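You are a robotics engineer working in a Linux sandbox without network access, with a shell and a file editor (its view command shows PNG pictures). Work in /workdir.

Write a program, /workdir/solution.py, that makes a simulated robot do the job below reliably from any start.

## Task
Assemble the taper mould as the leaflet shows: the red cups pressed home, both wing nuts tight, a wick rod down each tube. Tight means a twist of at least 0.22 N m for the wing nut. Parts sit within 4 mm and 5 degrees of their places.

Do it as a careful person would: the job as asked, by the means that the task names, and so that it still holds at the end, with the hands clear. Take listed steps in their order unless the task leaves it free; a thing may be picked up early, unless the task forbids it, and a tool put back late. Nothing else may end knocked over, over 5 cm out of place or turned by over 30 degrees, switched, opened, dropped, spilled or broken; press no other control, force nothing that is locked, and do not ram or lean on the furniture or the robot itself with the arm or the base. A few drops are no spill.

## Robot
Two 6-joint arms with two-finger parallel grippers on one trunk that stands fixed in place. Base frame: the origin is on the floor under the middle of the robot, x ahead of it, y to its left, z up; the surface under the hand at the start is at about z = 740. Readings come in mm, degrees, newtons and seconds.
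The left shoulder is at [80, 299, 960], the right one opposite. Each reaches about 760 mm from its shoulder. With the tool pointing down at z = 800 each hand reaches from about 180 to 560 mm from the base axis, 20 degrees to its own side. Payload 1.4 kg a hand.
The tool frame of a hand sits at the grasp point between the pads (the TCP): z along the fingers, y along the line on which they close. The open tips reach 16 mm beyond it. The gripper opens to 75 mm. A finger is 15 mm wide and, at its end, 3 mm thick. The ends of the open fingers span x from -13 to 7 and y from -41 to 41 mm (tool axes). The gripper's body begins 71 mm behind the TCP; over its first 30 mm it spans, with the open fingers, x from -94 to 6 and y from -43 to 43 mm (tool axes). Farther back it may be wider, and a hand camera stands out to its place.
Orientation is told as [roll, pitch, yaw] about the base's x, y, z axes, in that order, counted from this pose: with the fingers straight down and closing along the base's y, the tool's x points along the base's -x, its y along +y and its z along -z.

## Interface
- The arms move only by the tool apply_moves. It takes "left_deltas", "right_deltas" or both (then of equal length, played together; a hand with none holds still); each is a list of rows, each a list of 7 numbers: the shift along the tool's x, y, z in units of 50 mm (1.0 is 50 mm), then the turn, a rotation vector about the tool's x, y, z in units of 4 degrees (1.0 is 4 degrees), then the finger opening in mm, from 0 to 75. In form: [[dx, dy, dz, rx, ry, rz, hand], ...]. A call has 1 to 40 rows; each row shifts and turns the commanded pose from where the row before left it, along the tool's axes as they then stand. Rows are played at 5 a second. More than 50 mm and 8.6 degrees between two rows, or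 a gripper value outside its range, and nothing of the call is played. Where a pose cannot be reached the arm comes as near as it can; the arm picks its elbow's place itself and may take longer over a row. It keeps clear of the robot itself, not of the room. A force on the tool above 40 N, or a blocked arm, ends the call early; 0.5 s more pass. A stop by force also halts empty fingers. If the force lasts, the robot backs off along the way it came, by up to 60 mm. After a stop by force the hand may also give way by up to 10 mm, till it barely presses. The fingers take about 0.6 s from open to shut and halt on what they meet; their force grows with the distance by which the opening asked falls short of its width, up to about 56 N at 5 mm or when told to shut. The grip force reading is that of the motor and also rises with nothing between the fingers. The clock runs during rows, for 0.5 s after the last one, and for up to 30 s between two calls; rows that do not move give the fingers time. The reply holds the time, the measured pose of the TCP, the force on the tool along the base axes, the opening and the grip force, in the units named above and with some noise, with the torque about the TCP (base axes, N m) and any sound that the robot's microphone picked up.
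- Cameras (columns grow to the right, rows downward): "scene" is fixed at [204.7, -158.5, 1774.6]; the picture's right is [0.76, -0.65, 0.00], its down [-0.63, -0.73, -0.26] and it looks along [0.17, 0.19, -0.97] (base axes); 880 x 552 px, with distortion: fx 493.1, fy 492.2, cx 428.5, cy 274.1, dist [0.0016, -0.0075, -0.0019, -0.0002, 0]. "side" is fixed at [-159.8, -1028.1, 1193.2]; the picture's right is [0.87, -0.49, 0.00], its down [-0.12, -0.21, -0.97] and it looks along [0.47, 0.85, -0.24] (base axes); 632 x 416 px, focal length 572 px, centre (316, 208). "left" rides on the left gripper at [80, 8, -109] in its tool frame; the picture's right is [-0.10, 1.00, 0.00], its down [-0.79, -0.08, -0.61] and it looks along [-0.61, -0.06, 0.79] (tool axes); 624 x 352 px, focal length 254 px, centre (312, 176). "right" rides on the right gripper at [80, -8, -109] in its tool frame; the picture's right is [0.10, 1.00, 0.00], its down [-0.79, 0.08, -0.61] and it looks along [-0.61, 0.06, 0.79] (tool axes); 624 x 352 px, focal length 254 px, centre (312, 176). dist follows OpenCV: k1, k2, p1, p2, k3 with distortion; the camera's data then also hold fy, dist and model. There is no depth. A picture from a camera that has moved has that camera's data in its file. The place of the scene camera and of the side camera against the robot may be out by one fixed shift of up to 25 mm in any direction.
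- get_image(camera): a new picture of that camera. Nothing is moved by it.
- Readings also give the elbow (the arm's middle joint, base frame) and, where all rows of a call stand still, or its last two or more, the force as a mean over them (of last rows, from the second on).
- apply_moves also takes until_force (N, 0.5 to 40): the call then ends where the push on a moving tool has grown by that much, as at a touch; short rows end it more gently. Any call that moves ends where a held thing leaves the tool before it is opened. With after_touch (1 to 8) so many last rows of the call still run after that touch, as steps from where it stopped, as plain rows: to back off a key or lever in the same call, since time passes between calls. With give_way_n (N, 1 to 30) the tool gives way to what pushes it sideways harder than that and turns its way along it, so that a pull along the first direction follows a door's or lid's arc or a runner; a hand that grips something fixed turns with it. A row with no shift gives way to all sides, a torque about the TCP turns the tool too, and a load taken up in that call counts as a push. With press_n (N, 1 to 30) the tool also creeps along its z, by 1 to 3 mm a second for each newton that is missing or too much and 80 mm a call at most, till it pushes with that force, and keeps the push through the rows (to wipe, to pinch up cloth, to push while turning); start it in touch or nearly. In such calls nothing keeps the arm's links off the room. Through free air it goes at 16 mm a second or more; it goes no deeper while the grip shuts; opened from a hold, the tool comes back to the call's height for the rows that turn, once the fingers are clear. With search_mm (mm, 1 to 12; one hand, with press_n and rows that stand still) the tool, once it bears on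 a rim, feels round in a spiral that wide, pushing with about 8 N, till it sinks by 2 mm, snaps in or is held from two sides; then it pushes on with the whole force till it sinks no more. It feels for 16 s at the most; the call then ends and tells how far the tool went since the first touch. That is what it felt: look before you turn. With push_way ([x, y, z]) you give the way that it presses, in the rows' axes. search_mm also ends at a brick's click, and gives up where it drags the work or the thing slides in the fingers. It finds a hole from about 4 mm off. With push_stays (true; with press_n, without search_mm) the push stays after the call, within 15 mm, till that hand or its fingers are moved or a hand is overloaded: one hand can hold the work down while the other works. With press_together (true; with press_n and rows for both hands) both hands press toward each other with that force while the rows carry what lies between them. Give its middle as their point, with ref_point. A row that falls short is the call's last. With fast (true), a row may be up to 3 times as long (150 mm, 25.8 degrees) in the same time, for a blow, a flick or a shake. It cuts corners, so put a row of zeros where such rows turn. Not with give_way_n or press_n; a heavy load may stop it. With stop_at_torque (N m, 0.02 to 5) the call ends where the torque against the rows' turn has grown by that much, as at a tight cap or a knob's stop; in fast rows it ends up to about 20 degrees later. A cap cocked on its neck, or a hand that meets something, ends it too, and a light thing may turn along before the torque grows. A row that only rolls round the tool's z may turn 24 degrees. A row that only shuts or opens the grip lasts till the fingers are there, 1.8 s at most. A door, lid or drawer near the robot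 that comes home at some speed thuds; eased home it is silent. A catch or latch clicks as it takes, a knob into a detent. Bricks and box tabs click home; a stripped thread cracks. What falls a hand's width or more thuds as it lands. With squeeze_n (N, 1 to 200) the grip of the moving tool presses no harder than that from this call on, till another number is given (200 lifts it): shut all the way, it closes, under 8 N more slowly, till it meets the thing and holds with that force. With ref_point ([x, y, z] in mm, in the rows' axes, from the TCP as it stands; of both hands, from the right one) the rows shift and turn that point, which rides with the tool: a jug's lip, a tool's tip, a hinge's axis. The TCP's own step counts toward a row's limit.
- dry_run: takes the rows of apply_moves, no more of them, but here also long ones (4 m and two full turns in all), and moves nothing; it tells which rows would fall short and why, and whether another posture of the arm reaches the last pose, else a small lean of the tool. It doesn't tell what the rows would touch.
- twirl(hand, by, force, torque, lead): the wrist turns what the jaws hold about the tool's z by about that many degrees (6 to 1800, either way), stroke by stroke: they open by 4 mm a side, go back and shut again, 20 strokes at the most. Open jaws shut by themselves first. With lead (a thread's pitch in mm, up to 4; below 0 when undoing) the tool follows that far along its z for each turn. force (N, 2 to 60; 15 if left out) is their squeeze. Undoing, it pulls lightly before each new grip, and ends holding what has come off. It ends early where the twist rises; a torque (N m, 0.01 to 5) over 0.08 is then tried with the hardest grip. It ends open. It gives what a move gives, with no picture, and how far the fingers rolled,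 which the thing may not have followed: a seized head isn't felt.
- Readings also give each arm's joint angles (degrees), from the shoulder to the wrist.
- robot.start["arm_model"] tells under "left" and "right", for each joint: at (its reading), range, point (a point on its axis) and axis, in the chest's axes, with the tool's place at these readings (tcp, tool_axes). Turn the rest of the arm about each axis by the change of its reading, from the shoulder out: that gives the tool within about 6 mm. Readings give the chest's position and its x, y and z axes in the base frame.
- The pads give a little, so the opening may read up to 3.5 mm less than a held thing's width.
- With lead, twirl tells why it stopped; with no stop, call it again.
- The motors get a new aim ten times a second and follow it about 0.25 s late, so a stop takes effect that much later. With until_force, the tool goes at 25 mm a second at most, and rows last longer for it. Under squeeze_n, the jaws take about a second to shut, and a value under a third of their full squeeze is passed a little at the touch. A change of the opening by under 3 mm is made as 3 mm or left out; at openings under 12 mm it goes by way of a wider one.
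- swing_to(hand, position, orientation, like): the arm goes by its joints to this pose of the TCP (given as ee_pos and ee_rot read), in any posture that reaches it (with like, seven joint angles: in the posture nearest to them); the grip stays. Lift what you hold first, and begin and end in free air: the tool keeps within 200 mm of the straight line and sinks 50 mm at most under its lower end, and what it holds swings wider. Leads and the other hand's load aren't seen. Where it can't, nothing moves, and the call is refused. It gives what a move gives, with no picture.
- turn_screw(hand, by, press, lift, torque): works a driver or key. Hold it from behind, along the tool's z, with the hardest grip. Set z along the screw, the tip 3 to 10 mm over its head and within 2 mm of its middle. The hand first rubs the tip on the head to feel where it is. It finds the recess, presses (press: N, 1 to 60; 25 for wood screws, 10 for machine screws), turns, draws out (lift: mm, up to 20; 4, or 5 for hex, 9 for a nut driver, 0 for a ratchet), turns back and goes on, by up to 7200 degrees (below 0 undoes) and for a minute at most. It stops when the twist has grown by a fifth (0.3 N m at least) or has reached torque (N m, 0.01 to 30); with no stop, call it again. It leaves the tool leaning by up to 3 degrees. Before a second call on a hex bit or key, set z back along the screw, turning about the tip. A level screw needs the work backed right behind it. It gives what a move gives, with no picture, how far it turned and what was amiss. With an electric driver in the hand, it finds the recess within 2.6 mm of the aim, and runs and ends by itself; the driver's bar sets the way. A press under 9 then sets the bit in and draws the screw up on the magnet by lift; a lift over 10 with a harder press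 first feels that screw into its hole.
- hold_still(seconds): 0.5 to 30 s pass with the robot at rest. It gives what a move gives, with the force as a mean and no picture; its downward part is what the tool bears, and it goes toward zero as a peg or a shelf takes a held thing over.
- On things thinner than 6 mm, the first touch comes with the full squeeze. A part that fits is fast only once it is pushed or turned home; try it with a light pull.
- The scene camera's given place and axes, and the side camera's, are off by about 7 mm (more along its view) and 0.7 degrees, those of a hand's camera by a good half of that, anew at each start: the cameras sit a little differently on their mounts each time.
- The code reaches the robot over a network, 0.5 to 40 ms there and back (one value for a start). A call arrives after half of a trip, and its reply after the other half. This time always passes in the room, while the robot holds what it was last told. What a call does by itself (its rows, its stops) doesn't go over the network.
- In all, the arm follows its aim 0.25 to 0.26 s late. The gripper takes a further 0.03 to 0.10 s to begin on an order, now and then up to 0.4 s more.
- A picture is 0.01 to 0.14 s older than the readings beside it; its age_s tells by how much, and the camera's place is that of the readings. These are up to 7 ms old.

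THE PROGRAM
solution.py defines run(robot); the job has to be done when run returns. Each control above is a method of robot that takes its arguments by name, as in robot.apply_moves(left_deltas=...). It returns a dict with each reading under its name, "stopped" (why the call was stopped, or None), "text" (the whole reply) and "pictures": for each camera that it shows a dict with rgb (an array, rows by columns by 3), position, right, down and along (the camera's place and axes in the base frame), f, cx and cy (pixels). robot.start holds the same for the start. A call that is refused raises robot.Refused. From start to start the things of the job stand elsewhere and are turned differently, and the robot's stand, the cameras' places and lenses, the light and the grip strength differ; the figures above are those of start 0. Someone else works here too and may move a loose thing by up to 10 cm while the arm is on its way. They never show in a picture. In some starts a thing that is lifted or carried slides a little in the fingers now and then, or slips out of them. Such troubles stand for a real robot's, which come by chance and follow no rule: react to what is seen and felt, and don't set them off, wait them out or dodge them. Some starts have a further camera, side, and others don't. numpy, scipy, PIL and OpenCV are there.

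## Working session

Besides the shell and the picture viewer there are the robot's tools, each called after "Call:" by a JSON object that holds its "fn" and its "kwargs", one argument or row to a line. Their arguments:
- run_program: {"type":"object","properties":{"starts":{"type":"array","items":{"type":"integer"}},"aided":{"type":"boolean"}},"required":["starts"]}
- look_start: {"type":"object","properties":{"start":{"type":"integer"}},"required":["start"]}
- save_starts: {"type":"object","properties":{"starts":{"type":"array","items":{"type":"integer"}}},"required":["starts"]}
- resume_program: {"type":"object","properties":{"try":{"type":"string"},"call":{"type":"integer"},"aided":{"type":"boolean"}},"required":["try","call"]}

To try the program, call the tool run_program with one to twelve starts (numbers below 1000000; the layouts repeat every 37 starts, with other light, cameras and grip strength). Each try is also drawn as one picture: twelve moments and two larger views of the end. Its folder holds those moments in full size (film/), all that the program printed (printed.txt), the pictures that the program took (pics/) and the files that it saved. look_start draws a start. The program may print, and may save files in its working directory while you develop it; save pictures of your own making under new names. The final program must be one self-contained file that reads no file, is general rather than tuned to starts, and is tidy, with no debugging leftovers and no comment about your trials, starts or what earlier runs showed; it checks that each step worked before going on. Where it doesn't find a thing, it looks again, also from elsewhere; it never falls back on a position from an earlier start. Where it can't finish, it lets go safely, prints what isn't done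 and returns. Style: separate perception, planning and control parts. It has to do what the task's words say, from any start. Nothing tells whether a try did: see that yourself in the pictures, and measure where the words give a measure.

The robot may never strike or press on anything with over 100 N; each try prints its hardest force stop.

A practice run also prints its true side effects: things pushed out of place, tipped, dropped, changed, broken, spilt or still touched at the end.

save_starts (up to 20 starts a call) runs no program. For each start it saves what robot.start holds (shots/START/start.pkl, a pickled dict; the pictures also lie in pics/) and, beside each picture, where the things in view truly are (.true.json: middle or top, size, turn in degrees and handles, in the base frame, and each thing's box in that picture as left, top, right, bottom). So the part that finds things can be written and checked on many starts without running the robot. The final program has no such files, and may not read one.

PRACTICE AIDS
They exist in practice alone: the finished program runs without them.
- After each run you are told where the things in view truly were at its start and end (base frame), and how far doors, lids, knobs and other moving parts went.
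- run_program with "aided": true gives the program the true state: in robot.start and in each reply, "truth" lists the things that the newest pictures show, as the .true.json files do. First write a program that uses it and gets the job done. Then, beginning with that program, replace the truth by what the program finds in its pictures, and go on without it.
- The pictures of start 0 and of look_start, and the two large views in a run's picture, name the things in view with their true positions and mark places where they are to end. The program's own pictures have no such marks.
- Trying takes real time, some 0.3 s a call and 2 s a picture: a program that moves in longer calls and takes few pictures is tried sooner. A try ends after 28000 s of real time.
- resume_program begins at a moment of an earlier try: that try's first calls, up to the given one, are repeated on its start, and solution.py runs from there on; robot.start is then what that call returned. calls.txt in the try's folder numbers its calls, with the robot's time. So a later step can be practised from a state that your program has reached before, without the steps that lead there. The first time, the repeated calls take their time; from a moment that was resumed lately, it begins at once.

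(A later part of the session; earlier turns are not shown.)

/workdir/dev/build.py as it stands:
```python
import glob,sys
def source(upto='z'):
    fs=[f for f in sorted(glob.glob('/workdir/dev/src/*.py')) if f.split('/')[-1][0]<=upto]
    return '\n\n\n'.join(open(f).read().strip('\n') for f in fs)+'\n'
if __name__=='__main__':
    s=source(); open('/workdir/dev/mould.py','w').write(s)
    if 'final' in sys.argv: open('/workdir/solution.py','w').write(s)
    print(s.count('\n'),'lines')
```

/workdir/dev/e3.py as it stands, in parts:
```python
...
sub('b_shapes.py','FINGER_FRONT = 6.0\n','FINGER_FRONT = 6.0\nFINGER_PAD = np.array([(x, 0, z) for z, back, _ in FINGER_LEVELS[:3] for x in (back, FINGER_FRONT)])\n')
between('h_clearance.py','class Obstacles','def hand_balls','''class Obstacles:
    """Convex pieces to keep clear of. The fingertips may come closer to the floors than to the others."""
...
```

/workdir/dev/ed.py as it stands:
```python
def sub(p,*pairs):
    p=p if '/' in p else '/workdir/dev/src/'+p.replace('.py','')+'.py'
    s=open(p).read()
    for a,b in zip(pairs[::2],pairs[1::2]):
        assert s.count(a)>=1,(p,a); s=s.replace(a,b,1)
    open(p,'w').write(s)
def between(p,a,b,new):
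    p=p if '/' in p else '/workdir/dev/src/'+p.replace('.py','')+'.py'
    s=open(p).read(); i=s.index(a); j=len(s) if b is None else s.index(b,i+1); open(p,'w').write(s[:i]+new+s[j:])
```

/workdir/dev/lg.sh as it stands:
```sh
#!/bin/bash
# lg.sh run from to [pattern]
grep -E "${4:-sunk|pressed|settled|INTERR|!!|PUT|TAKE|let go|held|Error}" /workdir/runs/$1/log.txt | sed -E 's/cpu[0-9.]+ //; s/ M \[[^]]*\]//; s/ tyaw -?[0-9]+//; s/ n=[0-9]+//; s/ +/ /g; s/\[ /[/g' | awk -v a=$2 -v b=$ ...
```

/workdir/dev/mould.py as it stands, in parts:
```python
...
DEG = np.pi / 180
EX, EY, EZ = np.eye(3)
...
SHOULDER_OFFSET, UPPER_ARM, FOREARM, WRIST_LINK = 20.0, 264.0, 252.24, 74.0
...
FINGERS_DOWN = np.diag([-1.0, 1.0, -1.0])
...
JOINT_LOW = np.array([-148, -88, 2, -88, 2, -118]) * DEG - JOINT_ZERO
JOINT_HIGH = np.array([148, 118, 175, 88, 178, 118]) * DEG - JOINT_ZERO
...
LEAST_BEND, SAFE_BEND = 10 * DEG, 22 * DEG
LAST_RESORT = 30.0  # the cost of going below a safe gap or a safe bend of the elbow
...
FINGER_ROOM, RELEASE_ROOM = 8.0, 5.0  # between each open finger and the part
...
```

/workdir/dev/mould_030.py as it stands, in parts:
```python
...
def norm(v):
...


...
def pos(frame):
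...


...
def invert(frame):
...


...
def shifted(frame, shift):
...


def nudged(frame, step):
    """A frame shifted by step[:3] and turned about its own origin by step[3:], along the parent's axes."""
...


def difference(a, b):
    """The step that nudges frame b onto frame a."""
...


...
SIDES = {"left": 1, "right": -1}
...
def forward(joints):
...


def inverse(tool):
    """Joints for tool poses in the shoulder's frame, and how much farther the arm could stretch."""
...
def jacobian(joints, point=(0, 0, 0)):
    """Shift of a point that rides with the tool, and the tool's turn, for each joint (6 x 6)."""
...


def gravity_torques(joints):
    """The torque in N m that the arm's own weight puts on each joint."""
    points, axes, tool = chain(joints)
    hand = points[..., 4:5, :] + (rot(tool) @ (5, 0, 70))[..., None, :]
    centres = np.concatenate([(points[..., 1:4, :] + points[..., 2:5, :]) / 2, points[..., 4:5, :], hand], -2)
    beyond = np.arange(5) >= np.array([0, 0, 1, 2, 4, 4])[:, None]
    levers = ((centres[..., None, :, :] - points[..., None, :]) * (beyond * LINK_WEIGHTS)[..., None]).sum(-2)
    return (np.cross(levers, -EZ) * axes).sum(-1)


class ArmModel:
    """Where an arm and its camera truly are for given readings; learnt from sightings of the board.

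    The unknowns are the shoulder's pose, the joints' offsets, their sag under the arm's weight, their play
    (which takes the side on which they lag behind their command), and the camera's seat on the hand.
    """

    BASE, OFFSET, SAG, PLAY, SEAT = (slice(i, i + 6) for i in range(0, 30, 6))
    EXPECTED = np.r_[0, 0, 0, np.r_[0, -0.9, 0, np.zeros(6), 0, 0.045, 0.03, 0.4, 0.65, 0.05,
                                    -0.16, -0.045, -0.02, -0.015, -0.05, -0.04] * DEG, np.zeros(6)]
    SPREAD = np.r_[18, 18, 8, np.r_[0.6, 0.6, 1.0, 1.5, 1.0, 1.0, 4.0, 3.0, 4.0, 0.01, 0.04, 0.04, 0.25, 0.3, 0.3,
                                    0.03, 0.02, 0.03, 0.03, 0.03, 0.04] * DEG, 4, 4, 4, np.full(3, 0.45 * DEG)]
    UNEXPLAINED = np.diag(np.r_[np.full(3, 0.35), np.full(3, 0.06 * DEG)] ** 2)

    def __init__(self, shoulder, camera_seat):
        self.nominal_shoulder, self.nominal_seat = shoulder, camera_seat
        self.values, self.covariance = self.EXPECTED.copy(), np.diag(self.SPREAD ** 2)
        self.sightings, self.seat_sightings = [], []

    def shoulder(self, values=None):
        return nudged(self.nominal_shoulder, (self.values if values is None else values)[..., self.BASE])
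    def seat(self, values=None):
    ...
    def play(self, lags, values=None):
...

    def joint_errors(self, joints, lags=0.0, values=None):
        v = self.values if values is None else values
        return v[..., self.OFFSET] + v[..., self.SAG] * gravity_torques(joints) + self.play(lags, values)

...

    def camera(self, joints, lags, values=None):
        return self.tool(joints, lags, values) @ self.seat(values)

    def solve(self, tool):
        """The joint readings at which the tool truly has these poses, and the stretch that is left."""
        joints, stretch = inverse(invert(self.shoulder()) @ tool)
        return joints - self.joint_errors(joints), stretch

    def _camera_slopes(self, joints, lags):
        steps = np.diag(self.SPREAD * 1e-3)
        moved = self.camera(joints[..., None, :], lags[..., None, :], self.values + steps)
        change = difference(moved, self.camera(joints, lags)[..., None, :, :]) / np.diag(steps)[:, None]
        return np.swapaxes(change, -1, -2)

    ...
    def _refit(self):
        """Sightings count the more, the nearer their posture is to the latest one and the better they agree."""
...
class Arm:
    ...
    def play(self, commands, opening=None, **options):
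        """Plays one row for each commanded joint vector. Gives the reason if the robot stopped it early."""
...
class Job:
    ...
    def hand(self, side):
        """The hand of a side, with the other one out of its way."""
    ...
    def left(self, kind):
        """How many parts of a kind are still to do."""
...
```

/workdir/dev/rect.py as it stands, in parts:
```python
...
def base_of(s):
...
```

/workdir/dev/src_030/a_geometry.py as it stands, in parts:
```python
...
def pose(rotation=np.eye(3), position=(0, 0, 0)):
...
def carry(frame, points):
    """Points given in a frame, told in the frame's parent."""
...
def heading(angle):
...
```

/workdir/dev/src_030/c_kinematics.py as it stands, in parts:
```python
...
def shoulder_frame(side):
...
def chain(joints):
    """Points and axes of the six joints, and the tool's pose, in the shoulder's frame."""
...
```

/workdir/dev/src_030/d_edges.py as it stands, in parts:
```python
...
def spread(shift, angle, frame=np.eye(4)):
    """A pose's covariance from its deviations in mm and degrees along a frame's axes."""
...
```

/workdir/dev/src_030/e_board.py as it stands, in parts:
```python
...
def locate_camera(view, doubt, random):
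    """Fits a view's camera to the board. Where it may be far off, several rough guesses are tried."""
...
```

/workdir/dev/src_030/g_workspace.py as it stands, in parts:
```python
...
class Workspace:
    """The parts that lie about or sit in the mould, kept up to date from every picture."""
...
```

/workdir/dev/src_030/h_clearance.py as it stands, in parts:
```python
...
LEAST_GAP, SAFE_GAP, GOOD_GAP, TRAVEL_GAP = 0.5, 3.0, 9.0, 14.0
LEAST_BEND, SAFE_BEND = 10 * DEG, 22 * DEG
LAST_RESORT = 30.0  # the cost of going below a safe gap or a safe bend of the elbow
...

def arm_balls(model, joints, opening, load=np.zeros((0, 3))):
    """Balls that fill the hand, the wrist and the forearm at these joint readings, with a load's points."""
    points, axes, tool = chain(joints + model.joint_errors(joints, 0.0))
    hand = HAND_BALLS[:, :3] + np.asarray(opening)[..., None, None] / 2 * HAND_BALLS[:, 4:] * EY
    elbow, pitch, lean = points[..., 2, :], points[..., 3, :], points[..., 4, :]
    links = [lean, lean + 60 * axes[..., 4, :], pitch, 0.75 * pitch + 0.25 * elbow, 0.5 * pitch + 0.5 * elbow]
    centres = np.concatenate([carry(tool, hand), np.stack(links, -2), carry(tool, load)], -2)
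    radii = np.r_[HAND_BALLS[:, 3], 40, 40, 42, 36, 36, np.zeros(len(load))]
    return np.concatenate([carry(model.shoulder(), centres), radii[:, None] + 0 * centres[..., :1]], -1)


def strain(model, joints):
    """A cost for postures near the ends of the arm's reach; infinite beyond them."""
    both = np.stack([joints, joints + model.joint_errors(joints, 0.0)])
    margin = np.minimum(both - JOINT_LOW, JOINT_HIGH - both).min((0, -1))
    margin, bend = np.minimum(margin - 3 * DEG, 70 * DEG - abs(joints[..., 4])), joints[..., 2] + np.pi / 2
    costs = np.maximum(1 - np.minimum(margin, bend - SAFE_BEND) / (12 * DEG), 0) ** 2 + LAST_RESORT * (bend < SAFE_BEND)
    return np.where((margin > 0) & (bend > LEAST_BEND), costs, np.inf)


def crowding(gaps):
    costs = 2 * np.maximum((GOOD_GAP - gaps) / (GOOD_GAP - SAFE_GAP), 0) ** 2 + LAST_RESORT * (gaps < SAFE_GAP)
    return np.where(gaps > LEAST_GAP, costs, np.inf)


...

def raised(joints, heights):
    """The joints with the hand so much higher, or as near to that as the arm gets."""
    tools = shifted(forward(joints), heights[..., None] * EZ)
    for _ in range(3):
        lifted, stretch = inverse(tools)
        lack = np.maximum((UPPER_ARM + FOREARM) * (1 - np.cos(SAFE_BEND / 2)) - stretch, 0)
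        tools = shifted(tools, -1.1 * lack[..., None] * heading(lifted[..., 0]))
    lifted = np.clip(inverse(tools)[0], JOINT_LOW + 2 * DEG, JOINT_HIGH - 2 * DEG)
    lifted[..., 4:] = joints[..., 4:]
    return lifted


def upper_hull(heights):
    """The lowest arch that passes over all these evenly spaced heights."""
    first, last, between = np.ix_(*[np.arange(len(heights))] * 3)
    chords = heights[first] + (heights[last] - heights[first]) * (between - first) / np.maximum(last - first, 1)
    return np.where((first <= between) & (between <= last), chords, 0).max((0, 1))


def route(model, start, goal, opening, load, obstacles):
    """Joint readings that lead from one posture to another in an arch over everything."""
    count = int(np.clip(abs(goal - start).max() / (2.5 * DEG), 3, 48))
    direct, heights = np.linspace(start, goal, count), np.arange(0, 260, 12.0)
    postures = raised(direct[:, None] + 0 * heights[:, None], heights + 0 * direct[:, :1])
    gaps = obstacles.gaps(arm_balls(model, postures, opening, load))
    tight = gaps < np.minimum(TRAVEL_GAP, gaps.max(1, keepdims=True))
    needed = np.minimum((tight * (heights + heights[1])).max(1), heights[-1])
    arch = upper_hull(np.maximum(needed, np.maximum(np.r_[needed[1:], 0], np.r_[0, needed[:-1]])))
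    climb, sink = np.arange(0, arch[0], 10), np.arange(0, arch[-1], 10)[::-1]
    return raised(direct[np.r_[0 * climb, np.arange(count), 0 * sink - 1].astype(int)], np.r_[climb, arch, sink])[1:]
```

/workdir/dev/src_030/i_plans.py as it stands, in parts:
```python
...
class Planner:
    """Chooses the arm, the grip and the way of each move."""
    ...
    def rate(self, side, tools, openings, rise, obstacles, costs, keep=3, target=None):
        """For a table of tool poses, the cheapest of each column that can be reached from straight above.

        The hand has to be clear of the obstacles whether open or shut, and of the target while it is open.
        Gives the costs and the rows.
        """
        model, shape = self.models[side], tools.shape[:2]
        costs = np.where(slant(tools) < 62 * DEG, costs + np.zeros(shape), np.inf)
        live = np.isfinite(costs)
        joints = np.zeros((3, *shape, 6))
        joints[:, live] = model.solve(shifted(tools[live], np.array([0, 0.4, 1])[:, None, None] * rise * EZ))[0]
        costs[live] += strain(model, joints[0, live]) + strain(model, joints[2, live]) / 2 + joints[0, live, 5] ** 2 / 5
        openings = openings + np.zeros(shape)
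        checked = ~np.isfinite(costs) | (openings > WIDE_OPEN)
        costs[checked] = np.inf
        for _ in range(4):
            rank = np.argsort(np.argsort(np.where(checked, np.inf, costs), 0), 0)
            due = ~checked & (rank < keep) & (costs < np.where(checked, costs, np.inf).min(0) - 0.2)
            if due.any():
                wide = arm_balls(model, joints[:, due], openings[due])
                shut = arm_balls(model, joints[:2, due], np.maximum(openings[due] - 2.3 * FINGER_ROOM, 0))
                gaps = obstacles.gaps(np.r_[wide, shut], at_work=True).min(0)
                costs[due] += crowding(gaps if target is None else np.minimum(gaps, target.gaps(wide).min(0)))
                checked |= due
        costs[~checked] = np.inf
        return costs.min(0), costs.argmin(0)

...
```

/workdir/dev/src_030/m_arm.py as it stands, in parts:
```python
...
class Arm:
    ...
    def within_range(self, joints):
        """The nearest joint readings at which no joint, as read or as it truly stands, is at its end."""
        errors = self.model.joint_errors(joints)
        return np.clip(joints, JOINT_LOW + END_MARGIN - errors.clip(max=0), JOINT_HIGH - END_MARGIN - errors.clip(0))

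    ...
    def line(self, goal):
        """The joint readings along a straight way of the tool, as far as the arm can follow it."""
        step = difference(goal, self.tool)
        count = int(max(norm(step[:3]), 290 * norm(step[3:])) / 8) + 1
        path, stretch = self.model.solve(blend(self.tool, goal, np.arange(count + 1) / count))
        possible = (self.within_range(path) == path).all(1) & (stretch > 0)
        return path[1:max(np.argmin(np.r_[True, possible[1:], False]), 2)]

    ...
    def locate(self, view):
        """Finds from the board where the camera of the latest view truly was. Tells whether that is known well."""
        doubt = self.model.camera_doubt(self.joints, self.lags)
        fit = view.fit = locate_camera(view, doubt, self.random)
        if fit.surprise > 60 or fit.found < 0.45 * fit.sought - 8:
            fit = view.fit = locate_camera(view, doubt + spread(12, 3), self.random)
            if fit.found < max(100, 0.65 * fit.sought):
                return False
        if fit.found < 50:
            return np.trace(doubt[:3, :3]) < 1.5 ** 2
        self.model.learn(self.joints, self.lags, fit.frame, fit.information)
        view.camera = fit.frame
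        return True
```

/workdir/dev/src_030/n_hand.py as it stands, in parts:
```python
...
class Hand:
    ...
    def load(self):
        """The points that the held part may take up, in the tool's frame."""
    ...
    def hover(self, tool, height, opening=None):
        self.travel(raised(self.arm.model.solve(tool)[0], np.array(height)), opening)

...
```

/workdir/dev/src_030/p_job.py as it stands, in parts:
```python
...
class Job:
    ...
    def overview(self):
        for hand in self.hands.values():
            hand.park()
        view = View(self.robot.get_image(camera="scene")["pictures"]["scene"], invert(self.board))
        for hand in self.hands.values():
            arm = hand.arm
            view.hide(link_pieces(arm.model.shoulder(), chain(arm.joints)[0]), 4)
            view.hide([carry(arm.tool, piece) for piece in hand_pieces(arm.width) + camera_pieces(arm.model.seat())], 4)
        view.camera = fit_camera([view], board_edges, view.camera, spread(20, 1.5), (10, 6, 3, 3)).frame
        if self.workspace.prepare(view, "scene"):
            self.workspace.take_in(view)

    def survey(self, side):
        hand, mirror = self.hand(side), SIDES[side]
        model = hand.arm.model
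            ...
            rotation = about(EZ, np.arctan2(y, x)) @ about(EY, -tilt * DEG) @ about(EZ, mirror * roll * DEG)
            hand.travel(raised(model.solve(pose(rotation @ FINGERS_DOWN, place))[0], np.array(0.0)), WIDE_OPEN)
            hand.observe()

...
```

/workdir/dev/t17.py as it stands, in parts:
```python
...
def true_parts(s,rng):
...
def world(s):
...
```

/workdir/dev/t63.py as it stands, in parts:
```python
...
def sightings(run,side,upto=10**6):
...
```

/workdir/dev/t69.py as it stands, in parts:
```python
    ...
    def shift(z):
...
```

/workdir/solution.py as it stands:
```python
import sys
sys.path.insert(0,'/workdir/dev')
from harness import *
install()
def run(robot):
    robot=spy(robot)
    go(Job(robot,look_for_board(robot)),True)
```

```bash
cd /workdir/dev; python3 - <<'EOF'
from ed import *
sub('c_kinematics','''def gravity_torques(joints):''','''def shifting(joints, shift):
    """The change of the joints that shifts the tool without turning it, as reckoned for a small shift."""
    slopes = jacobian(joints) * np.repeat([1, 1000], 3)[:, None]
    crosswise, motion = np.swapaxes(slopes, -1, -2), np.concatenate([shift, 0 * shift], -1)[..., None]
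    return (crosswise @ np.linalg.solve(slopes @ crosswise + 100 * np.eye(6), motion + 0 * slopes[..., :1]))[..., 0]


def gravity_torques(joints):''',
'''    (which takes the side on which they lag behind their command), and the camera's seat on the hand.
''','''    (which takes the side on which they lag behind their command), and the camera's seat on the hand. The
    readings are true to the TCP's place with the joints at zero; the joints make up for what the offsets do to it.
''',
'''    UNEXPLAINED = np.diag(''','''    MADE_UP = -jacobian(np.zeros(6))[:3].T
    UNEXPLAINED = np.diag(''')
between('c_kinematics','    def joint_errors(','    def camera(','''    def true_joints(self, joints, lags=0.0, values=None):
        v = self.values if values is None else values
        joints = joints + shifting(joints, v[..., self.OFFSET] @ self.MADE_UP)
        return joints + v[..., self.OFFSET] + v[..., self.SAG] * gravity_torques(joints) + self.play(lags, values)

    def tool(self, joints, lags=0.0, values=None):
        return self.shoulder(values) @ forward(self.true_joints(joints, lags, values))

''')
between('c_kinematics','    def solve(','    def _camera_slopes','''    def solve(self, tool, refinements=2):
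        """For true poses of the tool: the joints as read and as they truly stand, and the stretch that is left."""
        goal, offsets = invert(self.shoulder()) @ tool, self.values[self.OFFSET]
        true, stretch = inverse(goal)
        aim = shifted(forward(true - offsets - self.values[self.SAG] * gravity_torques(true)), -offsets @ self.MADE_UP)
        for _ in range(refinements):
            aim = nudged(aim, difference(goal, forward(self.true_joints(inverse(aim)[0]))))
        joints, read_stretch = inverse(aim)
        return joints, true, np.minimum(stretch, read_stretch)

''')
EOF
python3 build.py; cat > t70.py <<'EOF'
"""sequential prediction errors, old model vs new"""
import sys
from harness import *
import mould_030 as old
from t63 import sightings
for run in sys.argv[1:]:
    for side in SIDES:
        m,S=sightings(run,side,420); out=[]
        for M in (old,mould):
            a=M.ArmModel(m.nominal_shoulder,m.nominal_seat); a.seat_sightings=m.seat_sightings; a._refit(); E=[]
            for j,l,c,w in S:
                e=difference(c,a.camera(j,l)); T=difference(c@invert(a.seat()),a.tool(j,l))
                if np.trace(np.linalg.inv(w+1e-9*np.eye(6))[:3,:3])<3: E.append(norm(T[:3]))
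                a.sightings.append((j,l,c,w)); del a.sightings[12:-48]; a._refit()
            E=np.array(E[5:]); out.append('med %.2f p90 %.2f max %.1f'%(np.median(E),np.percentile(E,90),E.max()))
        J=np.array([s[0] for s in S]); T=a.tool(J)
        r=[norm(pos(a.tool(a.solve(T,n)[0]))-pos(T)).max() for n in (0,1,2,3)]
        print(run,side,len(E),' | '.join(out),'solve err',np.round(r,2).tolist(),'shift',a.values[a.OFFSET]@a.MADE_UP,flush=True)
EOF
export OMP_NUM_THREADS=1; (python3 t70.py 030_start{123,140,129,124,128,134} > /workdir/tmp/a.txt &  python3 t70.py 030_start{141,142,139,135,143,147} > /workdir/tmp/b.txt; wait); cat /workdir/tmp/a.txt /workdir/tmp/b.txt
```

```text
2870 lines
030_start123 left 18 med 0.85 p90 1.42 max 1.6 | med 0.71 p90 1.25 max 1.6 solve err [1.07, 0.08, 0.01, 0.0] shift [ 7.8 -0.3 -0.8]
030_start123 right 38 med 1.51 p90 5.63 max 11.6 | med 0.99 p90 6.09 max 7.9 solve err [9.29, 2.67, 1.26, 0.74] shift [40.7 -7.1 -1.9]
030_start140 left 43 med 0.57 p90 1.23 max 1.4 | med 0.56 p90 1.10 max 1.3 solve err [1.9, 0.21, 0.03, 0.0] shift [ 8.1 -3.1  1.5]
030_start140 right 21 med 0.75 p90 1.73 max 1.8 | med 0.70 p90 1.33 max 1.7 solve err [1.66, 0.28, 0.05, 0.01] shift [-12.4  -0.9   2.9]
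030_start129 left 61 med 0.67 p90 1.16 max 2.0 | med 0.54 p90 1.04 max 2.0 solve err [3.89, 0.98, 0.34, 0.13] shift [15.4  4.  -1.5]
030_start129 right 11 med 0.36 p90 0.92 max 1.0 | med 0.39 p90 0.93 max 1.0 solve err [0.83, 0.05, 0.0, 0.0] shift [ 6.5 -1.7 -0.5]
030_start124 left 28 med 0.49 p90 1.00 max 1.4 | med 0.50 p90 0.94 max 1.4 solve err [0.2, 0.01, 0.0, 0.0] shift [-6.8 -2.9  1.3]
030_start124 right 43 med 0.62 p90 0.92 max 1.6 | med 0.62 p90 1.02 max 1.6 solve err [0.28, 0.01, 0.0, 0.0] shift [ 1.2 -3.7  1.7]
030_start128 left 47 med 0.74 p90 1.35 max 2.3 | med 0.75 p90 1.45 max 2.3 solve err [1.65, 0.21, 0.03, 0.0] shift [8.5 2.3 1.7]
030_start128 right 31 med 0.61 p90 1.18 max 2.1 | med 0.54 p90 1.14 max 2.0 solve err [0.64, 0.05, 0.0, 0.0] shift [-9.4  1.9  2. ]
030_start134 left 33 med 0.46 p90 0.93 max 1.2 | med 0.46 p90 0.94 max 1.2 solve err [0.09, 0.0, 0.0, 0.0] shift [-5.3  0.4  1.7]
030_start134 right 37 med 0.52 p90 1.17 max 1.4 | med 0.52 p90 1.17 max 1.4 solve err [0.35, 0.01, 0.0, 0.0] shift [-2.1  4.2  2.2]
030_start141 left 25 med 0.40 p90 0.84 max 1.5 | med 0.40 p90 0.84 max 1.5 solve err [0.19, 0.01, 0.0, 0.0] shift [ 1.4  5.9 -1.1]
030_start141 right 48 med 0.46 p90 0.81 max 1.7 | med 0.51 p90 0.90 max 1.6 solve err [1.29, 0.09, 0.01, 0.0] shift [7.1 2.7 1. ]
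030_start142 left 30 med 0.48 p90 0.91 max 2.0 | med 0.50 p90 0.94 max 2.0 solve err [1.07, 0.13, 0.01, 0.0] shift [-10.2   1.5   3.6]
030_start142 right 44 med 0.52 p90 0.90 max 1.5 | med 0.48 p90 0.85 max 1.6 solve err [0.63, 0.03, 0.0, 0.0] shift [2.8 5.4 2.4]
030_start139 left 28 med 0.50 p90 1.17 max 1.4 | med 0.47 p90 0.98 max 1.4 solve err [1.14, 0.15, 0.02, 0.0] shift [-9.9 -0.1 -0.1]
030_start139 right 38 med 0.62 p90 0.96 max 1.4 | med 0.61 p90 0.95 max 1.4 solve err [0.39, 0.02, 0.0, 0.0] shift [-8.8  1.3  4.9]
030_start135 left 68 med 0.47 p90 0.89 max 1.8 | med 0.46 p90 0.88 max 1.7 solve err [0.34, 0.01, 0.0, 0.0] shift [2.8 0.3 0.3]
030_start135 right 6 med 0.79 p90 1.08 max 1.1 | med 0.85 p90 0.99 max 1.1 solve err [0.36, 0.02, 0.0, 0.0] shift [-5.4 -4.7  2.5]
030_start143 left 29 med 0.51 p90 1.17 max 1.7 | med 0.46 p90 1.13 max 1.7 solve err [1.56, 0.19, 0.02, 0.0] shift [10.4  2.6 -0.3]
030_start143 right 32 med 0.51 p90 1.23 max 3.2 | med 0.47 p90 0.87 max 1.2 solve err [3.71, 0.83, 0.25, 0.09] shift [14.7  0.  -0.1]
030_start147 left 25 med 0.56 p90 1.02 max 1.7 | med 0.55 p90 1.02 max 1.7 solve err [0.34, 0.01, 0.0, 0.0] shift [6.4 7.6 1.1]
030_start147 right 1 med 0.27 p90 0.27 max 0.3 | med 0.32 p90 0.32 max 0.3 solve err [0.25, 0.01, 0.0, 0.0] shift [-8.5  7.6  2.4]
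```

```bash
cd /workdir/dev; python3 - <<'EOF'
from ed import *
sub('c_kinematics','def solve(self, tool, refinements=2):','def solve(self, tool, refinements=4):')
sub('h_clearance','LEAST_BEND, SAFE_BEND = 10 * DEG, 22 * DEG','LEAST_BEND, SAFE_BEND = 13 * DEG, 22 * DEG',
'''def arm_balls(model, joints, opening, load=np.zeros((0, 3))):
    """Balls that fill the hand, the wrist and the forearm at these joint readings, with a load's points."""
    points, axes, tool = chain(joints + model.joint_errors(joints, 0.0))
''','''def arm_balls(model, true_joints, opening, load=np.zeros((0, 3))):
    """Balls that fill the hand, the wrist and the forearm in these postures, with a load's points."""
    points, axes, tool = chain(true_joints)
''')
between('h_clearance','def strain(','def crowding','''def strain(postures):
    """A cost for postures, as read and as they truly are, near the ends of the arm's reach; infinite beyond them."""
    margin = np.minimum(postures - JOINT_LOW, JOINT_HIGH - postures).min((0, -1))
    margin = np.minimum(margin - 3 * DEG, 70 * DEG - abs(postures[0, ..., 4]))
    bend = postures[..., 2].min(0) + np.pi / 2
    costs = np.maximum(1 - np.minimum(margin, bend - SAFE_BEND) / (12 * DEG), 0) ** 2 + LAST_RESORT * (bend < SAFE_BEND)
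    return np.where((margin > 0) & (bend > LEAST_BEND), costs, np.inf)


''')
between('h_clearance','def raised(','def upper_hull','''def raised(model, joints, heights=0.0):
    """The joint readings with the hand so much higher, or as near to that as the arm gets."""
    tools = shifted(model.tool(joints), np.asarray(heights)[..., None] * EZ)
    for _ in range(3):
        lifted, _, stretch = model.solve(tools, 1)
        lack = np.maximum((UPPER_ARM + FOREARM) * (1 - np.cos(SAFE_BEND / 2)) - stretch, 0)
        tools = shifted(tools, -1.1 * lack[..., None] * heading(lifted[..., 0]))
    lifted = np.clip(model.solve(tools)[0], JOINT_LOW + 2 * DEG, JOINT_HIGH - 2 * DEG)
    lifted[..., 4:] = joints[..., 4:]
    return lifted


''')
sub('h_clearance','''    postures = raised(direct[:, None] + 0 * heights[:, None], heights + 0 * direct[:, :1])
''','''    postures = model.true_joints(raised(model, direct[:, None], heights))
''','''    return raised(direct[np.r_[0 * climb, np.arange(count), 0 * sink - 1].astype(int)], np.r_[climb, arch, sink])[1:]
''','''    stations = np.r_[0 * climb, np.arange(count), 0 * sink - 1].astype(int)
    return raised(model, direct[stations], np.r_[climb, arch, sink])[1:]
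''')
sub('i_plans','''        joints = np.zeros((3, *shape, 6))
        joints[:, live] = model.solve(shifted(tools[live], np.array([0, 0.4, 1])[:, None, None] * rise * EZ))[0]
        costs[live] += strain(model, joints[0, live]) + strain(model, joints[2, live]) / 2 + joints[0, live, 5] ** 2 / 5
''','''        ends = np.stack(model.solve(shifted(tools[live], np.array([0, rise])[:, None, None] * EZ), 1)[:2])
        costs[live] += strain(ends[:, 0]) + strain(ends[:, 1]) / 2 + ends[0, 0, :, 5] ** 2 / 5
''','''                wide = arm_balls(model, joints[:, due], openings[due])
                shut = arm_balls(model, joints[:2, due], np.maximum(openings[due] - 2.3 * FINGER_ROOM, 0))
''','''                way = shifted(tools[due], np.array([0, 0.4, 1])[:, None, None] * rise * EZ)
                joints = inverse(invert(model.shoulder()) @ way)[0]
                wide = arm_balls(model, joints, openings[due])
                shut = arm_balls(model, joints[:2], np.maximum(openings[due] - 2.3 * FINGER_ROOM, 0))
''')
sub('m_arm','errors = self.model.joint_errors(joints)','errors = self.model.true_joints(joints) - joints',
'path, stretch = self.model.solve(blend','path, _, stretch = self.model.solve(blend',
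'''            fit = view.fit = locate_camera(view, doubt + spread(12, 3), self.random)
''','''            fit = view.fit = max(fit, locate_camera(view, doubt + spread(12, 3), self.random), key=lambda f: f.found)
''')
sub('n_hand','raised(self.arm.model.solve(tool)[0], np.array(height))','raised(self.arm.model, self.arm.model.solve(tool)[0], height)')
sub('p_job','raised(model.solve(pose(rotation @ FINGERS_DOWN, place))[0], np.array(0.0))','raised(model, model.solve(pose(rotation @ FINGERS_DOWN, place))[0])',
'chain(arm.joints)[0]), 4)','chain(arm.model.true_joints(arm.joints))[0]), 4)')
EOF
python3 build.py; cat t17.py; grep -n "chain(\|jacobian(" src/*.py
```

```text
2872 lines
"""planner on true layouts"""
from t14 import *
def true_parts(s,rng):
    P=[]
    for t in truth(s):
        k=kind_of(t); c=t['c']
        if k is None: continue
        if k is ROD: f=racked_rod(c[0])
        elif k is PLATE: f=resting_plate()
        elif k is NUT:
            R=about(EZ,t['yaw']*DEG)@about(EX,t['tilt']*DEG)
            if t['tilt'] in(95,153,154): R=R@about(EZ,22*DEG)
            f=lowered(k,pose(R,c-R@[0,0,5]))
        elif t['tilt']<5: f=pose(position=c)
        else:
            out=np.array([np.sign(c[0]),0,0.]) if abs(c[1])<385 and abs(c[0])>160 else EY
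            if s==5 and k is TUBE and c[0]>160: out=heading(25*DEG)
            if k is TUBE: f=pose(swing(EZ,out),c)
            else: f=pose(turn(np.cross(EZ,out)*t['tilt']*DEG),c)
        P.append(Part(k,f))
    return P
def world(s):
    rng=np.random.default_rng(0); v=SV[s][1]; W=Workspace(v.B,rng); W.prepare(prep(v),'scene'); W.parts=true_parts(s,rng)
    M={a:ArmModel(sh,pose(position=(80,0,-109))) for a,sh in zip(SIDES,v.arms)}
    return W,Planner(W,M)
SV=pickle.load(open('/workdir/tmp/sv.pkl','rb'))
if __name__=='__main__':
  kinds=[k for k in(CUP,TUBE,PLATE,NUT,ROD)]; only=os.environ.get("K")
  for s in map(int,sys.argv[1:]):
    W,P=world(s); t0=time.time(); o=f'{s} {base_of(s)[:2].astype(int)}'
    for k in kinds:
        o+=" "+k.name.split()[-1][0].upper()+":"; n=0
        if only and o[-2] not in only:
            for p,i in zip(W.loose(k),W.free_places(k)): p.frame=PLACES[k][i]; p.place=i; p.fast=True
        while (W.free_places(k) or any(p.slack for p in W.parts)) and n<14:
            n+=1; free=W.free_places(k); tk=P.plan_taking([p for p in W.parts if p.slack] or W.loose(k))
            if not np.isfinite(tk.cost):
                o+=' FAIL'+str([(p.middle[:2].astype(int).tolist(),round(p.tilt/DEG)) for p in W.loose(k)])
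                for p,i in zip(W.loose(k),W.free_places(k)): p.frame=PLACES[k][i]; p.place=i; p.fast=True
                break
            tk.part.place=None; W.parts.remove(tk.part); W.held=tk.part; pt=P.plan_putting(tk.side,tk.part,tk.grip); W.held=None; W.parts.append(tk.part)
            if not np.isfinite(pt.cost): o+=' NOPUT'; break
            o+=f" {tk.side[0]}{slant(tk.tool)/DEG:.0f}>{slant(pt.goal@tk.grip)/DEG:.0f}"
            if k is PLATE: o+=f' sk{np.arcsin(abs(tk.tool[2,1]))/DEG:.0f} off{abs(carry(tk.grip,10*EZ)[0]):.0f} w{widths(PLATE,tk.grip):.0f} ({tk.cost:.0f})'
            if pt.place is None:
                o+='s'; f=pt.goal; P.used_rests.append(f)
                if k is PLATE: o+=str(pos(f)[:2].astype(int))+str(round(yaw_of(f)/DEG))
                if k in(NUT,CUP) and axis_of(f)[2]>.7: f=pose(swing(axis_of(f),EZ)@rot(f),pos(f))
                tk.part.frame=pt.goal if k is ROD and axis_of(f)[2]>.7 else lowered(k,levelled(k,f))
                if tk.part.tilt>.1: o+='L'
            else: tk.part.frame,tk.part.place,tk.part.fast=pt.goal,pt.place,pt.for_good; P.used_rests=[]; o+=f'#{pt.place}'+'w'*(not pt.for_good) if k is ROD else ''
    print(o,f'{time.time()-t0:.0f}s',flush=True)
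src/c_kinematics.py:34:def chain(joints):
src/c_kinematics.py:47:    return chain(joints)[2]
src/c_kinematics.py:67:def jacobian(joints, point=(0, 0, 0)):
src/c_kinematics.py:69:    points, axes, tool = chain(joints)
src/c_kinematics.py:76:    slopes = jacobian(joints) * np.repeat([1, 1000], 3)[:, None]
src/c_kinematics.py:83:    points, axes, tool = chain(joints)
src/c_kinematics.py:104:    MADE_UP = -jacobian(np.zeros(6))[:3].T
src/h_clearance.py:55:    points, axes, tool = chain(true_joints)
src/m_arm.py:50:        slopes, gap = jacobian(joints) * weights[:, None], difference(reported, forward(joints)) * weights
src/m_arm.py:139:        slopes = jacobian(self.joints, point) * np.repeat([1, 40], 3)[:, None]
src/m_arm.py:180:        return force @ rot(self.model.shoulder()) @ jacobian(self.joints, point)[:3] / JOINT_STIFFNESS
src/m_arm.py:188:        lever = carry(self.tool, point) - carry(shoulder, chain(self.joints)[0][3])
src/p_job.py:35:            view.hide(link_pieces(arm.model.shoulder(), chain(arm.model.true_joints(arm.joints))[0]), 4)
```

```bash
cd /workdir/dev; python3 - <<'EOF'
from ed import *
sub('m_arm','''        lever = carry(self.tool, point) - carry(shoulder, chain(self.joints)[0][3])
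''','''        lever = carry(self.tool, point) - carry(shoulder, chain(self.model.true_joints(self.joints))[0][3])
''')
sub('/workdir/dev/t17.py','''    return W,Planner(W,M)''','''    for m in M.values(): m.values[9]=float(os.environ.get('OFF',0))*DEG
    return W,Planner(W,M)''')
EOF
python3 build.py; export OMP_NUM_THREADS=1; (for o in 0 4; do echo OFF $o; OFF=$o python3 t17.py 12 17 23 36; done > /workdir/tmp/a.txt 2>&1 &  for o in -4 9; do echo OFF $o; OFF=$o python3 t17.py 12 17 23 36; done > /workdir/tmp/b.txt 2>&1; wait); cat /workdir/tmp/a.txt /workdir/tmp/b.txt
```

```text
2872 lines
OFF 0
Traceback (most recent call last):
  File "/workdir/dev/t17.py", line 27, in <module>
    SV=pickle.load(open('/workdir/tmp/sv.pkl','rb'))
                   ~~~~^^^^^^^^^^^^^^^^^^^^^^^^^^^^
FileNotFoundError: [Errno 2] No such file or directory: '/workdir/tmp/sv.pkl'
OFF 4
Traceback (most recent call last):
  File "/workdir/dev/t17.py", line 27, in <module>
    SV=pickle.load(open('/workdir/tmp/sv.pkl','rb'))
                   ~~~~^^^^^^^^^^^^^^^^^^^^^^^^^^^^
FileNotFoundError: [Errno 2] No such file or directory: '/workdir/tmp/sv.pkl'
OFF -4
Traceback (most recent call last):
  File "/workdir/dev/t17.py", line 27, in <module>
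    SV=pickle.load(open('/workdir/tmp/sv.pkl','rb'))
                   ~~~~^^^^^^^^^^^^^^^^^^^^^^^^^^^^
FileNotFoundError: [Errno 2] No such file or directory: '/workdir/tmp/sv.pkl'
OFF 9
Traceback (most recent call last):
  File "/workdir/dev/t17.py", line 27, in <module>
    SV=pickle.load(open('/workdir/tmp/sv.pkl','rb'))
                   ~~~~^^^^^^^^^^^^^^^^^^^^^^^^^^^^
FileNotFoundError: [Errno 2] No such file or directory: '/workdir/tmp/sv.pkl'
```

```bash
cd /workdir/dev; ls /workdir/tmp | head -30; grep -l "sv.pkl" *.py; cat t14.py | head -50; df -h /workdir | tail -1
```

```text
D.pkl
Q.pkl
S.pkl
a.png
a.txt
all.txt
b.png
b.txt
c.png
c.txt
f.png
hull.png
leaf.png
models4.pkl
mould_used.py
o1
o2
p0.txt
p1.txt
p2.txt
pall.txt
t.py
t.txt
t34.pkl
v.py
t13.py
t14.py
t15.py
t16.py
t17.py
import sys,time; sys.path.insert(0,'/workdir/dev')
from data import *
np.set_printoptions(precision=1,suppress=True,linewidth=200)
NAME={'cup':CUP,'tube':TUBE,'nut':NUT,'rod':ROD,'plate':PLATE}
def kind_of(t): return next((k for n,k in NAME.items() if n in t['name']),None)
def centre(p):
    V=p.kind.vertices; return carry(p.frame,(V.min(0)+V.max(0))/2)
def compare(W,T,views=None,tol=12):
    left=list(W.parts); out=[]; errs=[]
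    for t in T:
        k=kind_of(t)
        if not k: continue
        c=[p for p in left if p.kind is k and norm(centre(p)-t['c'])<tol]
        if c:
            p=c[0]; left.remove(p); errs.append((k.name,centre(p)-t['c'],p.tilt/DEG,t['tilt'],p))
        elif views is None or any(v.shows(t['c']+(41*EZ if k is TUBE and t['tilt']<5 else 45*EZ if k is ROD else 0)) for v in views): out.append(f"miss {k.name}{t['c'].astype(int)}/{t['tilt']}")
    out+=[f"false {p.kind.name}{centre(p).astype(int)}/{p.tilt/DEG:.0f} q{evidence(p.views[0],p,W.screens(p))[1]:.2f}" for p in left]
    return out,errs
def prep(v):
    v.mat_colour,v.likenesses=None,{}
    for sh,q in zip(getattr(v,'arms',[]),getattr(v,'q',[])):
        pts,_,tool=chain(q); v.hide(link_pieces(sh,pts)+[carry(sh@tool,p) for p in hand_pieces(75)+camera_pieces(pose(position=(80,0,-109)))],4)
    return v
if __name__=='__main__':
    SV=pickle.load(open('/workdir/tmp/sv.pkl','rb')); E=[]
    for s,v in SV:
        t0=time.time(); W=Workspace(SV[s][1].B,np.random.default_rng(0)); W.prepare(prep(v),'scene'); W.take_in(v)
        out,errs=compare(W,truth(s),[v]); E+=errs
        print(s,f'{time.time()-t0:.1f}s',W.leaflet[0][[0,2]].mean(0)[:2] if W.leaflet else None,*out)
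    for k in KINDS:
        e=np.array([x[1] for x in E if x[0]==k.name]); print(k.name,len(e),e.mean(0),e.std(0),abs(e).max(0),'tilt bad',sum(abs(x[2]-x[3])>25 for x in E if x[0]==k.name))
/dev/vda        252G   18G   64G  22% /
```

```bash
cd /workdir/dev; python3 - <<'EOF'
from ed import *
between('/workdir/dev/t17.py','def world(s):','    for m in M.values()','''def world(s):
    rng=np.random.default_rng(0); B=pose(position=np.r_[base_of(s)[:2],0]); W=Workspace(B,rng); W.leaflet=[]; W.parts=true_parts(s,rng)
    M={a:ArmModel(invert(B)@shoulder_frame(a),pose(position=(80,0,-109))) for a in SIDES}
''')
sub('/workdir/dev/t17.py',"SV=pickle.load(open('/workdir/tmp/sv.pkl','rb'))\n","")
EOF
export OMP_NUM_THREADS=1; (for o in 0 4; do echo OFF $o; OFF=$o python3 t17.py 12 17 23 36; done > /workdir/tmp/a.txt 2>&1 &  for o in -4 9; do echo OFF $o; OFF=$o python3 t17.py 12 17 23 36; done > /workdir/tmp/b.txt 2>&1; wait); cat /workdir/tmp/a.txt /workdir/tmp/b.txt
```

```text
OFF 0
12 [ 510 -120] C: r0>0 r0>0 l30>30 l45>45 T: r15>15 l30>30 l38>38 l45>45 P: r16>8 sk14 off58 w45 (17)s[-120   45]90 r8>8 sk0 off0 w44 (3) N: r48>45s r7>8 r20>0sL l48>45s l22>23 R: r30>30#3 r23>23#2 r23>23#1 r38>38#0 14s
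17 [510 -70] C: r0>0 r23>23 l30>30 l23>23 T: r8>8 l23>23 l30>30 l38>38 P: r27>11 sk26 off27 w14 (19)s[-120   75]90 r8>8 sk0 off0 w44 (4) N: r48>45s r7>8 r24>24sL r48>45s l15>15 R: r38>38#3 r30>30#2 r23>23#1 r38>38#0 20s
23 [510 -70] C: l23>23 l30>30 r30>30 l45>45 T: r23>23 l23>23 l38>38 l0>0sL r52>38 P: r27>11 sk26 off27 w14 (19)s[-120   75]90 r8>8 sk0 off0 w44 (4) N: r36>46s r7>8 r17>45s l15>15 R: r38>38#3 r30>30#2 r23>23#1 r38>38#0 21s
36 [460  30] C: l0>0 l0>0 l8>8 l22>42s r0>0 T: l0>0 l8>8 l15>15 l23>23 P: l26>26 sk14 off1 w45 (6) N: r8>47s l7>8 r28>28sL l48>45s r7>8 R: l53>53#3 r38>38#2 r30>30#1 r30>30#0 21s
OFF 4
12 [ 510 -120] C: r0>0 r0>0 l30>30 l45>45 T: r15>15 l30>30 l38>38 l45>45 P: r16>8 sk14 off58 w45 (17)s[-120   45]90 r8>8 sk0 off0 w44 (3) N: r48>45s r7>8 r20>0sL l48>45s l22>23 R: r30>30#3 r23>23#2 r23>23#1 r38>38#0 19s
17 [510 -70] C: r0>0 r23>23 l30>30 l23>23 T: r8>8 l23>23 l30>30 l38>38 P: r16>9 sk14 off25 w14 (19)s[-120    0]90 r8>8 sk0 off0 w44 (4) N: r48>45s r7>8 r24>24sL r48>45s l15>15 R: r38>38#3 r30>30#2 r23>23#1 r38>38#0 15s
23 [510 -70] C: l23>23 l30>30 r30>30 l45>45 T: r23>23 l23>23 l38>38 l0>0sL r52>38 P: r16>9 sk14 off25 w14 (19)s[-120    0]90 r8>8 sk0 off0 w44 (4) N: r36>46s r7>8 r17>45s l15>15 R: r38>38#3 r30>30#2 r23>23#1 r38>38#0 22s
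36 [460  30] C: l0>0 l0>0 l8>8 l22>42s r0>0 T: l0>0 l8>8 l15>15 l23>23 P: l26>26 sk14 off1 w45 (6) N: r8>47s l7>8 r28>28sL l48>45s r7>8 R: l53>53#3 r38>38#2 r30>30#1 r30>30#0 21s
OFF -4
12 [ 510 -120] C: r0>0 r0>0 l38>38 l45>45 T: r15>15 l30>30 l45>45 l53>53 P: r27>11 sk26 off27 w14 (19)s[-120   45]90 r8>8 sk0 off0 w44 (4) N: r48>45s r7>8 r20>0sL l48>45s r30>30 R: r38>38#3 r30>30#2 r30>30#1 r45>45#0 17s
17 [510 -70] C: r8>8 r30>30 l23>23 l38>38 T: r15>15 l23>23 l38>38 l45>45 P: r27>11 sk26 off27 w14 (20)s[-120    0]90 r8>8 sk0 off0 w44 (4) N: r48>45s r7>8 r24>24sL r48>45s l22>23 R: r45>45#3 r38>38#2 r30>30#1 r45>45#0 17s
23 [510 -70] C: l15>15 l30>30 l38>38 l45>45 T: r23>23 l23>23 l45>45 l0>0sL l40>53 P: r27>11 sk26 off27 w14 (20)s[-120    0]90 r8>8 sk0 off0 w44 (4) N: r36>46s r7>8 r17>45s l22>23 R: r45>45#3 r38>38#2 r30>30#1 r45>45#0 20s
36 [460  30] C: l0>0 l0>0 l0>0 l22>42s r7>8 T: l8>8 l8>8 l15>15 l30>30 P: l16>8 sk14 off28 w45 (16)s[-120  -30]-90 l15>15 sk0 off1 w44 (3) N: r8>47s l7>8 r28>28sL l48>45s r7>8 R: l53>53#3 r45>45#2 r30>30#1 r30>30#0 26s
OFF 9
12 [ 510 -120] C: r0>0 r0>0 l30>30 l45>45 T: r15>15 l30>30 l38>38 l45>45 P: r16>8 sk14 off58 w45 (17)s[-120   45]90 r8>8 sk0 off0 w44 (3) N: r48>45s r7>8 r20>0sL l48>45s l22>23 R: r30>30#3 r23>23#2 r23>23#1 r38>38#0 18s
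17 [510 -70] C: r0>0 r23>23 l30>30 l23>23 T: r8>8 l23>23 l30>30 l38>38 P: r27>11 sk26 off27 w14 (19)s[-120   75]90 r8>8 sk0 off0 w44 (4) N: r48>45s r7>8 r24>24sL l48>45s l15>15 R: r38>38#3 r30>30#2 r23>23#1 r38>38#0 14s
23 [510 -70] C: l23>23 l30>30 r30>30 l45>45 T: r23>23 l23>23 l38>38 l0>0sL r52>38 P: r27>11 sk26 off27 w14 (19)s[-120   75]90 r8>8 sk0 off0 w44 (4) N: r36>46s r7>8 r17>45s l15>15 R: r38>38#3 r30>30#2 r23>23#1 r38>38#0 22s
36 [460  30] C: l0>0 l0>0 l0>0 l22>42s r0>0 T: l0>0 l8>8 l15>15 l23>23 P: l26>26 sk14 off1 w45 (6) N: r8>47s l7>8 r28>28sL l48>45s r7>8 R: l53>53#3 r38>38#2 r30>30#1 r30>30#0 24s
```

```bash
cd /workdir/dev; git -C /workdir status 2>/dev/null | head -3; diff -rq src src_030; grep -n "inspected" /workdir/runs/030_start147/log.txt | head -5; W=170 ./lg.sh 030_start147 150 260 'INTERR|!!|PUT|TAKE|let go|confirm|LOSE|SEARCH|inspected|look' | tail -30; tail -22 /workdir/runs/030_start147/log.txt | cut -c1-150
```

```text
Files src/c_kinematics.py and src_030/c_kinematics.py differ
Files src/h_clearance.py and src_030/h_clearance.py differ
Files src/i_plans.py and src_030/i_plans.py differ
Files src/m_arm.py and src_030/m_arm.py differ
Files src/n_hand.py and src_030/n_hand.py differ
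Files src/p_job.py and src_030/p_job.py differ
101: 128  240  inspected [180.  395.2 755. ]
105: 133  247  inspected [180.  395.2 755. ]
109: 138  253  inspected [180.  395.2 755. ]
113: 143  259  inspected [180.  395.2 755. ]
117: 148  266  inspected [180.  395.2 755. ]
 153 272 inspected [180. 395.2 755. ]
 158 279 inspected [180. 395.2 755. ]
 163 286 inspected [180. 395.2 755. ]
 168 292 inspected [180. 395.2 755. ]
 173 299 inspected [180. 395.2 755. ]
 178 305 inspected [180. 395.2 755. ]
 183 311 inspected [180. 395.2 755. ]
 188 318 inspected [180. 395.2 755. ]
 193 324 inspected [180. 395.2 755. ]
 198 331 inspected [180. 395.2 755. ]
 203 338 inspected [180. 395.2 755. ]
 208 345 inspected [180. 395.2 755. ]
 213 351 inspected [180. 395.2 755. ]
 218 358 inspected [180. 395.2 755. ]
 223 364 inspected [180. 395.2 755. ]
 228 371 inspected [180. 395.2 755. ]
 233 378 inspected [180. 395.2 755. ]
 238 384 inspected [180. 395.2 755. ]
 243 390 inspected [180. 395.2 755. ]
 248 396 inspected [180. 395.2 755. ]
 253 402 inspected [180. 395.2 755. ]
 258 409 inspected [180. 395.2 755. ]
 683  945 checkpoint 683
 683  945 planned cpu3.0 30.1
 688  952   LOOK FAILED
 688  952  inspected [180.  395.2 755. ]
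 688  952 checkpoint 688
 689  957 NOT DONE
 689  957    * None plate [127.   0. 771.] tilt 0 err [0. 0. 0.] ttilt 0 tyaw -90
 689  957    * None rod [ -96. -320.  810.] tilt 0 err [ 0. -1. -0.] ttilt 1 tyaw -90
 689  957    * None rod [ -26. -320.  810.] tilt 0 err [ 0.  0. -0.] ttilt 1 tyaw -90
 689  957    * None rod [  44. -320.  810.] tilt 0 err [ 0.  0. -0.] ttilt 1 tyaw -90
 689  957    * None rod [ 116. -320.  810.] tilt 0 err [ 0.  0. -0.] ttilt 1 tyaw -90
 689  957    * None cup [180.  395.2 755. ] tilt 180 err [ 2.   1.2 -5. ] ttilt 33 tyaw 142
 689  957    * None nut [  -3.  -233.2  759.9] tilt 119 err [-1.  -0.2 -0.1] ttilt 119 tyaw 28
 689  957    * None nut [ -52.2 -387.   751. ] tilt 73 err [-0.2  0.   1. ] ttilt 76 tyaw -123
 689  957    * None tube [-140.     0.5  794. ] tilt 0 err [ 1.  -0.5  0. ] ttilt 0 tyaw 6
 689  957    * None tube [-101.    75.5  794. ] tilt 0 err [ 0.  -0.5  0. ] ttilt 0 tyaw 121
 689  957    * None tube [145.  183.5 794. ] tilt 0 err [ 0.  -0.5  0. ] ttilt 0 tyaw 163
 689  957    * None tube [ 77.5 312.5 794. ] tilt 0 err [ 0.5 -0.5  0. ] ttilt 0 tyaw -55
 689  957    * 3 cup [  0.  78. 782.] tilt 0 err [0. 0. 0.] ttilt 0 tyaw -97
 689  957    * 2 cup [  0.  26. 782.] tilt 0 err [0. 0. 0.] ttilt 0 tyaw 16
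 689  957    * 1 cup [  0. -26. 782.] tilt 0 err [0. 0. 0.] ttilt 0 tyaw 127
 689  957 cpu 402
```

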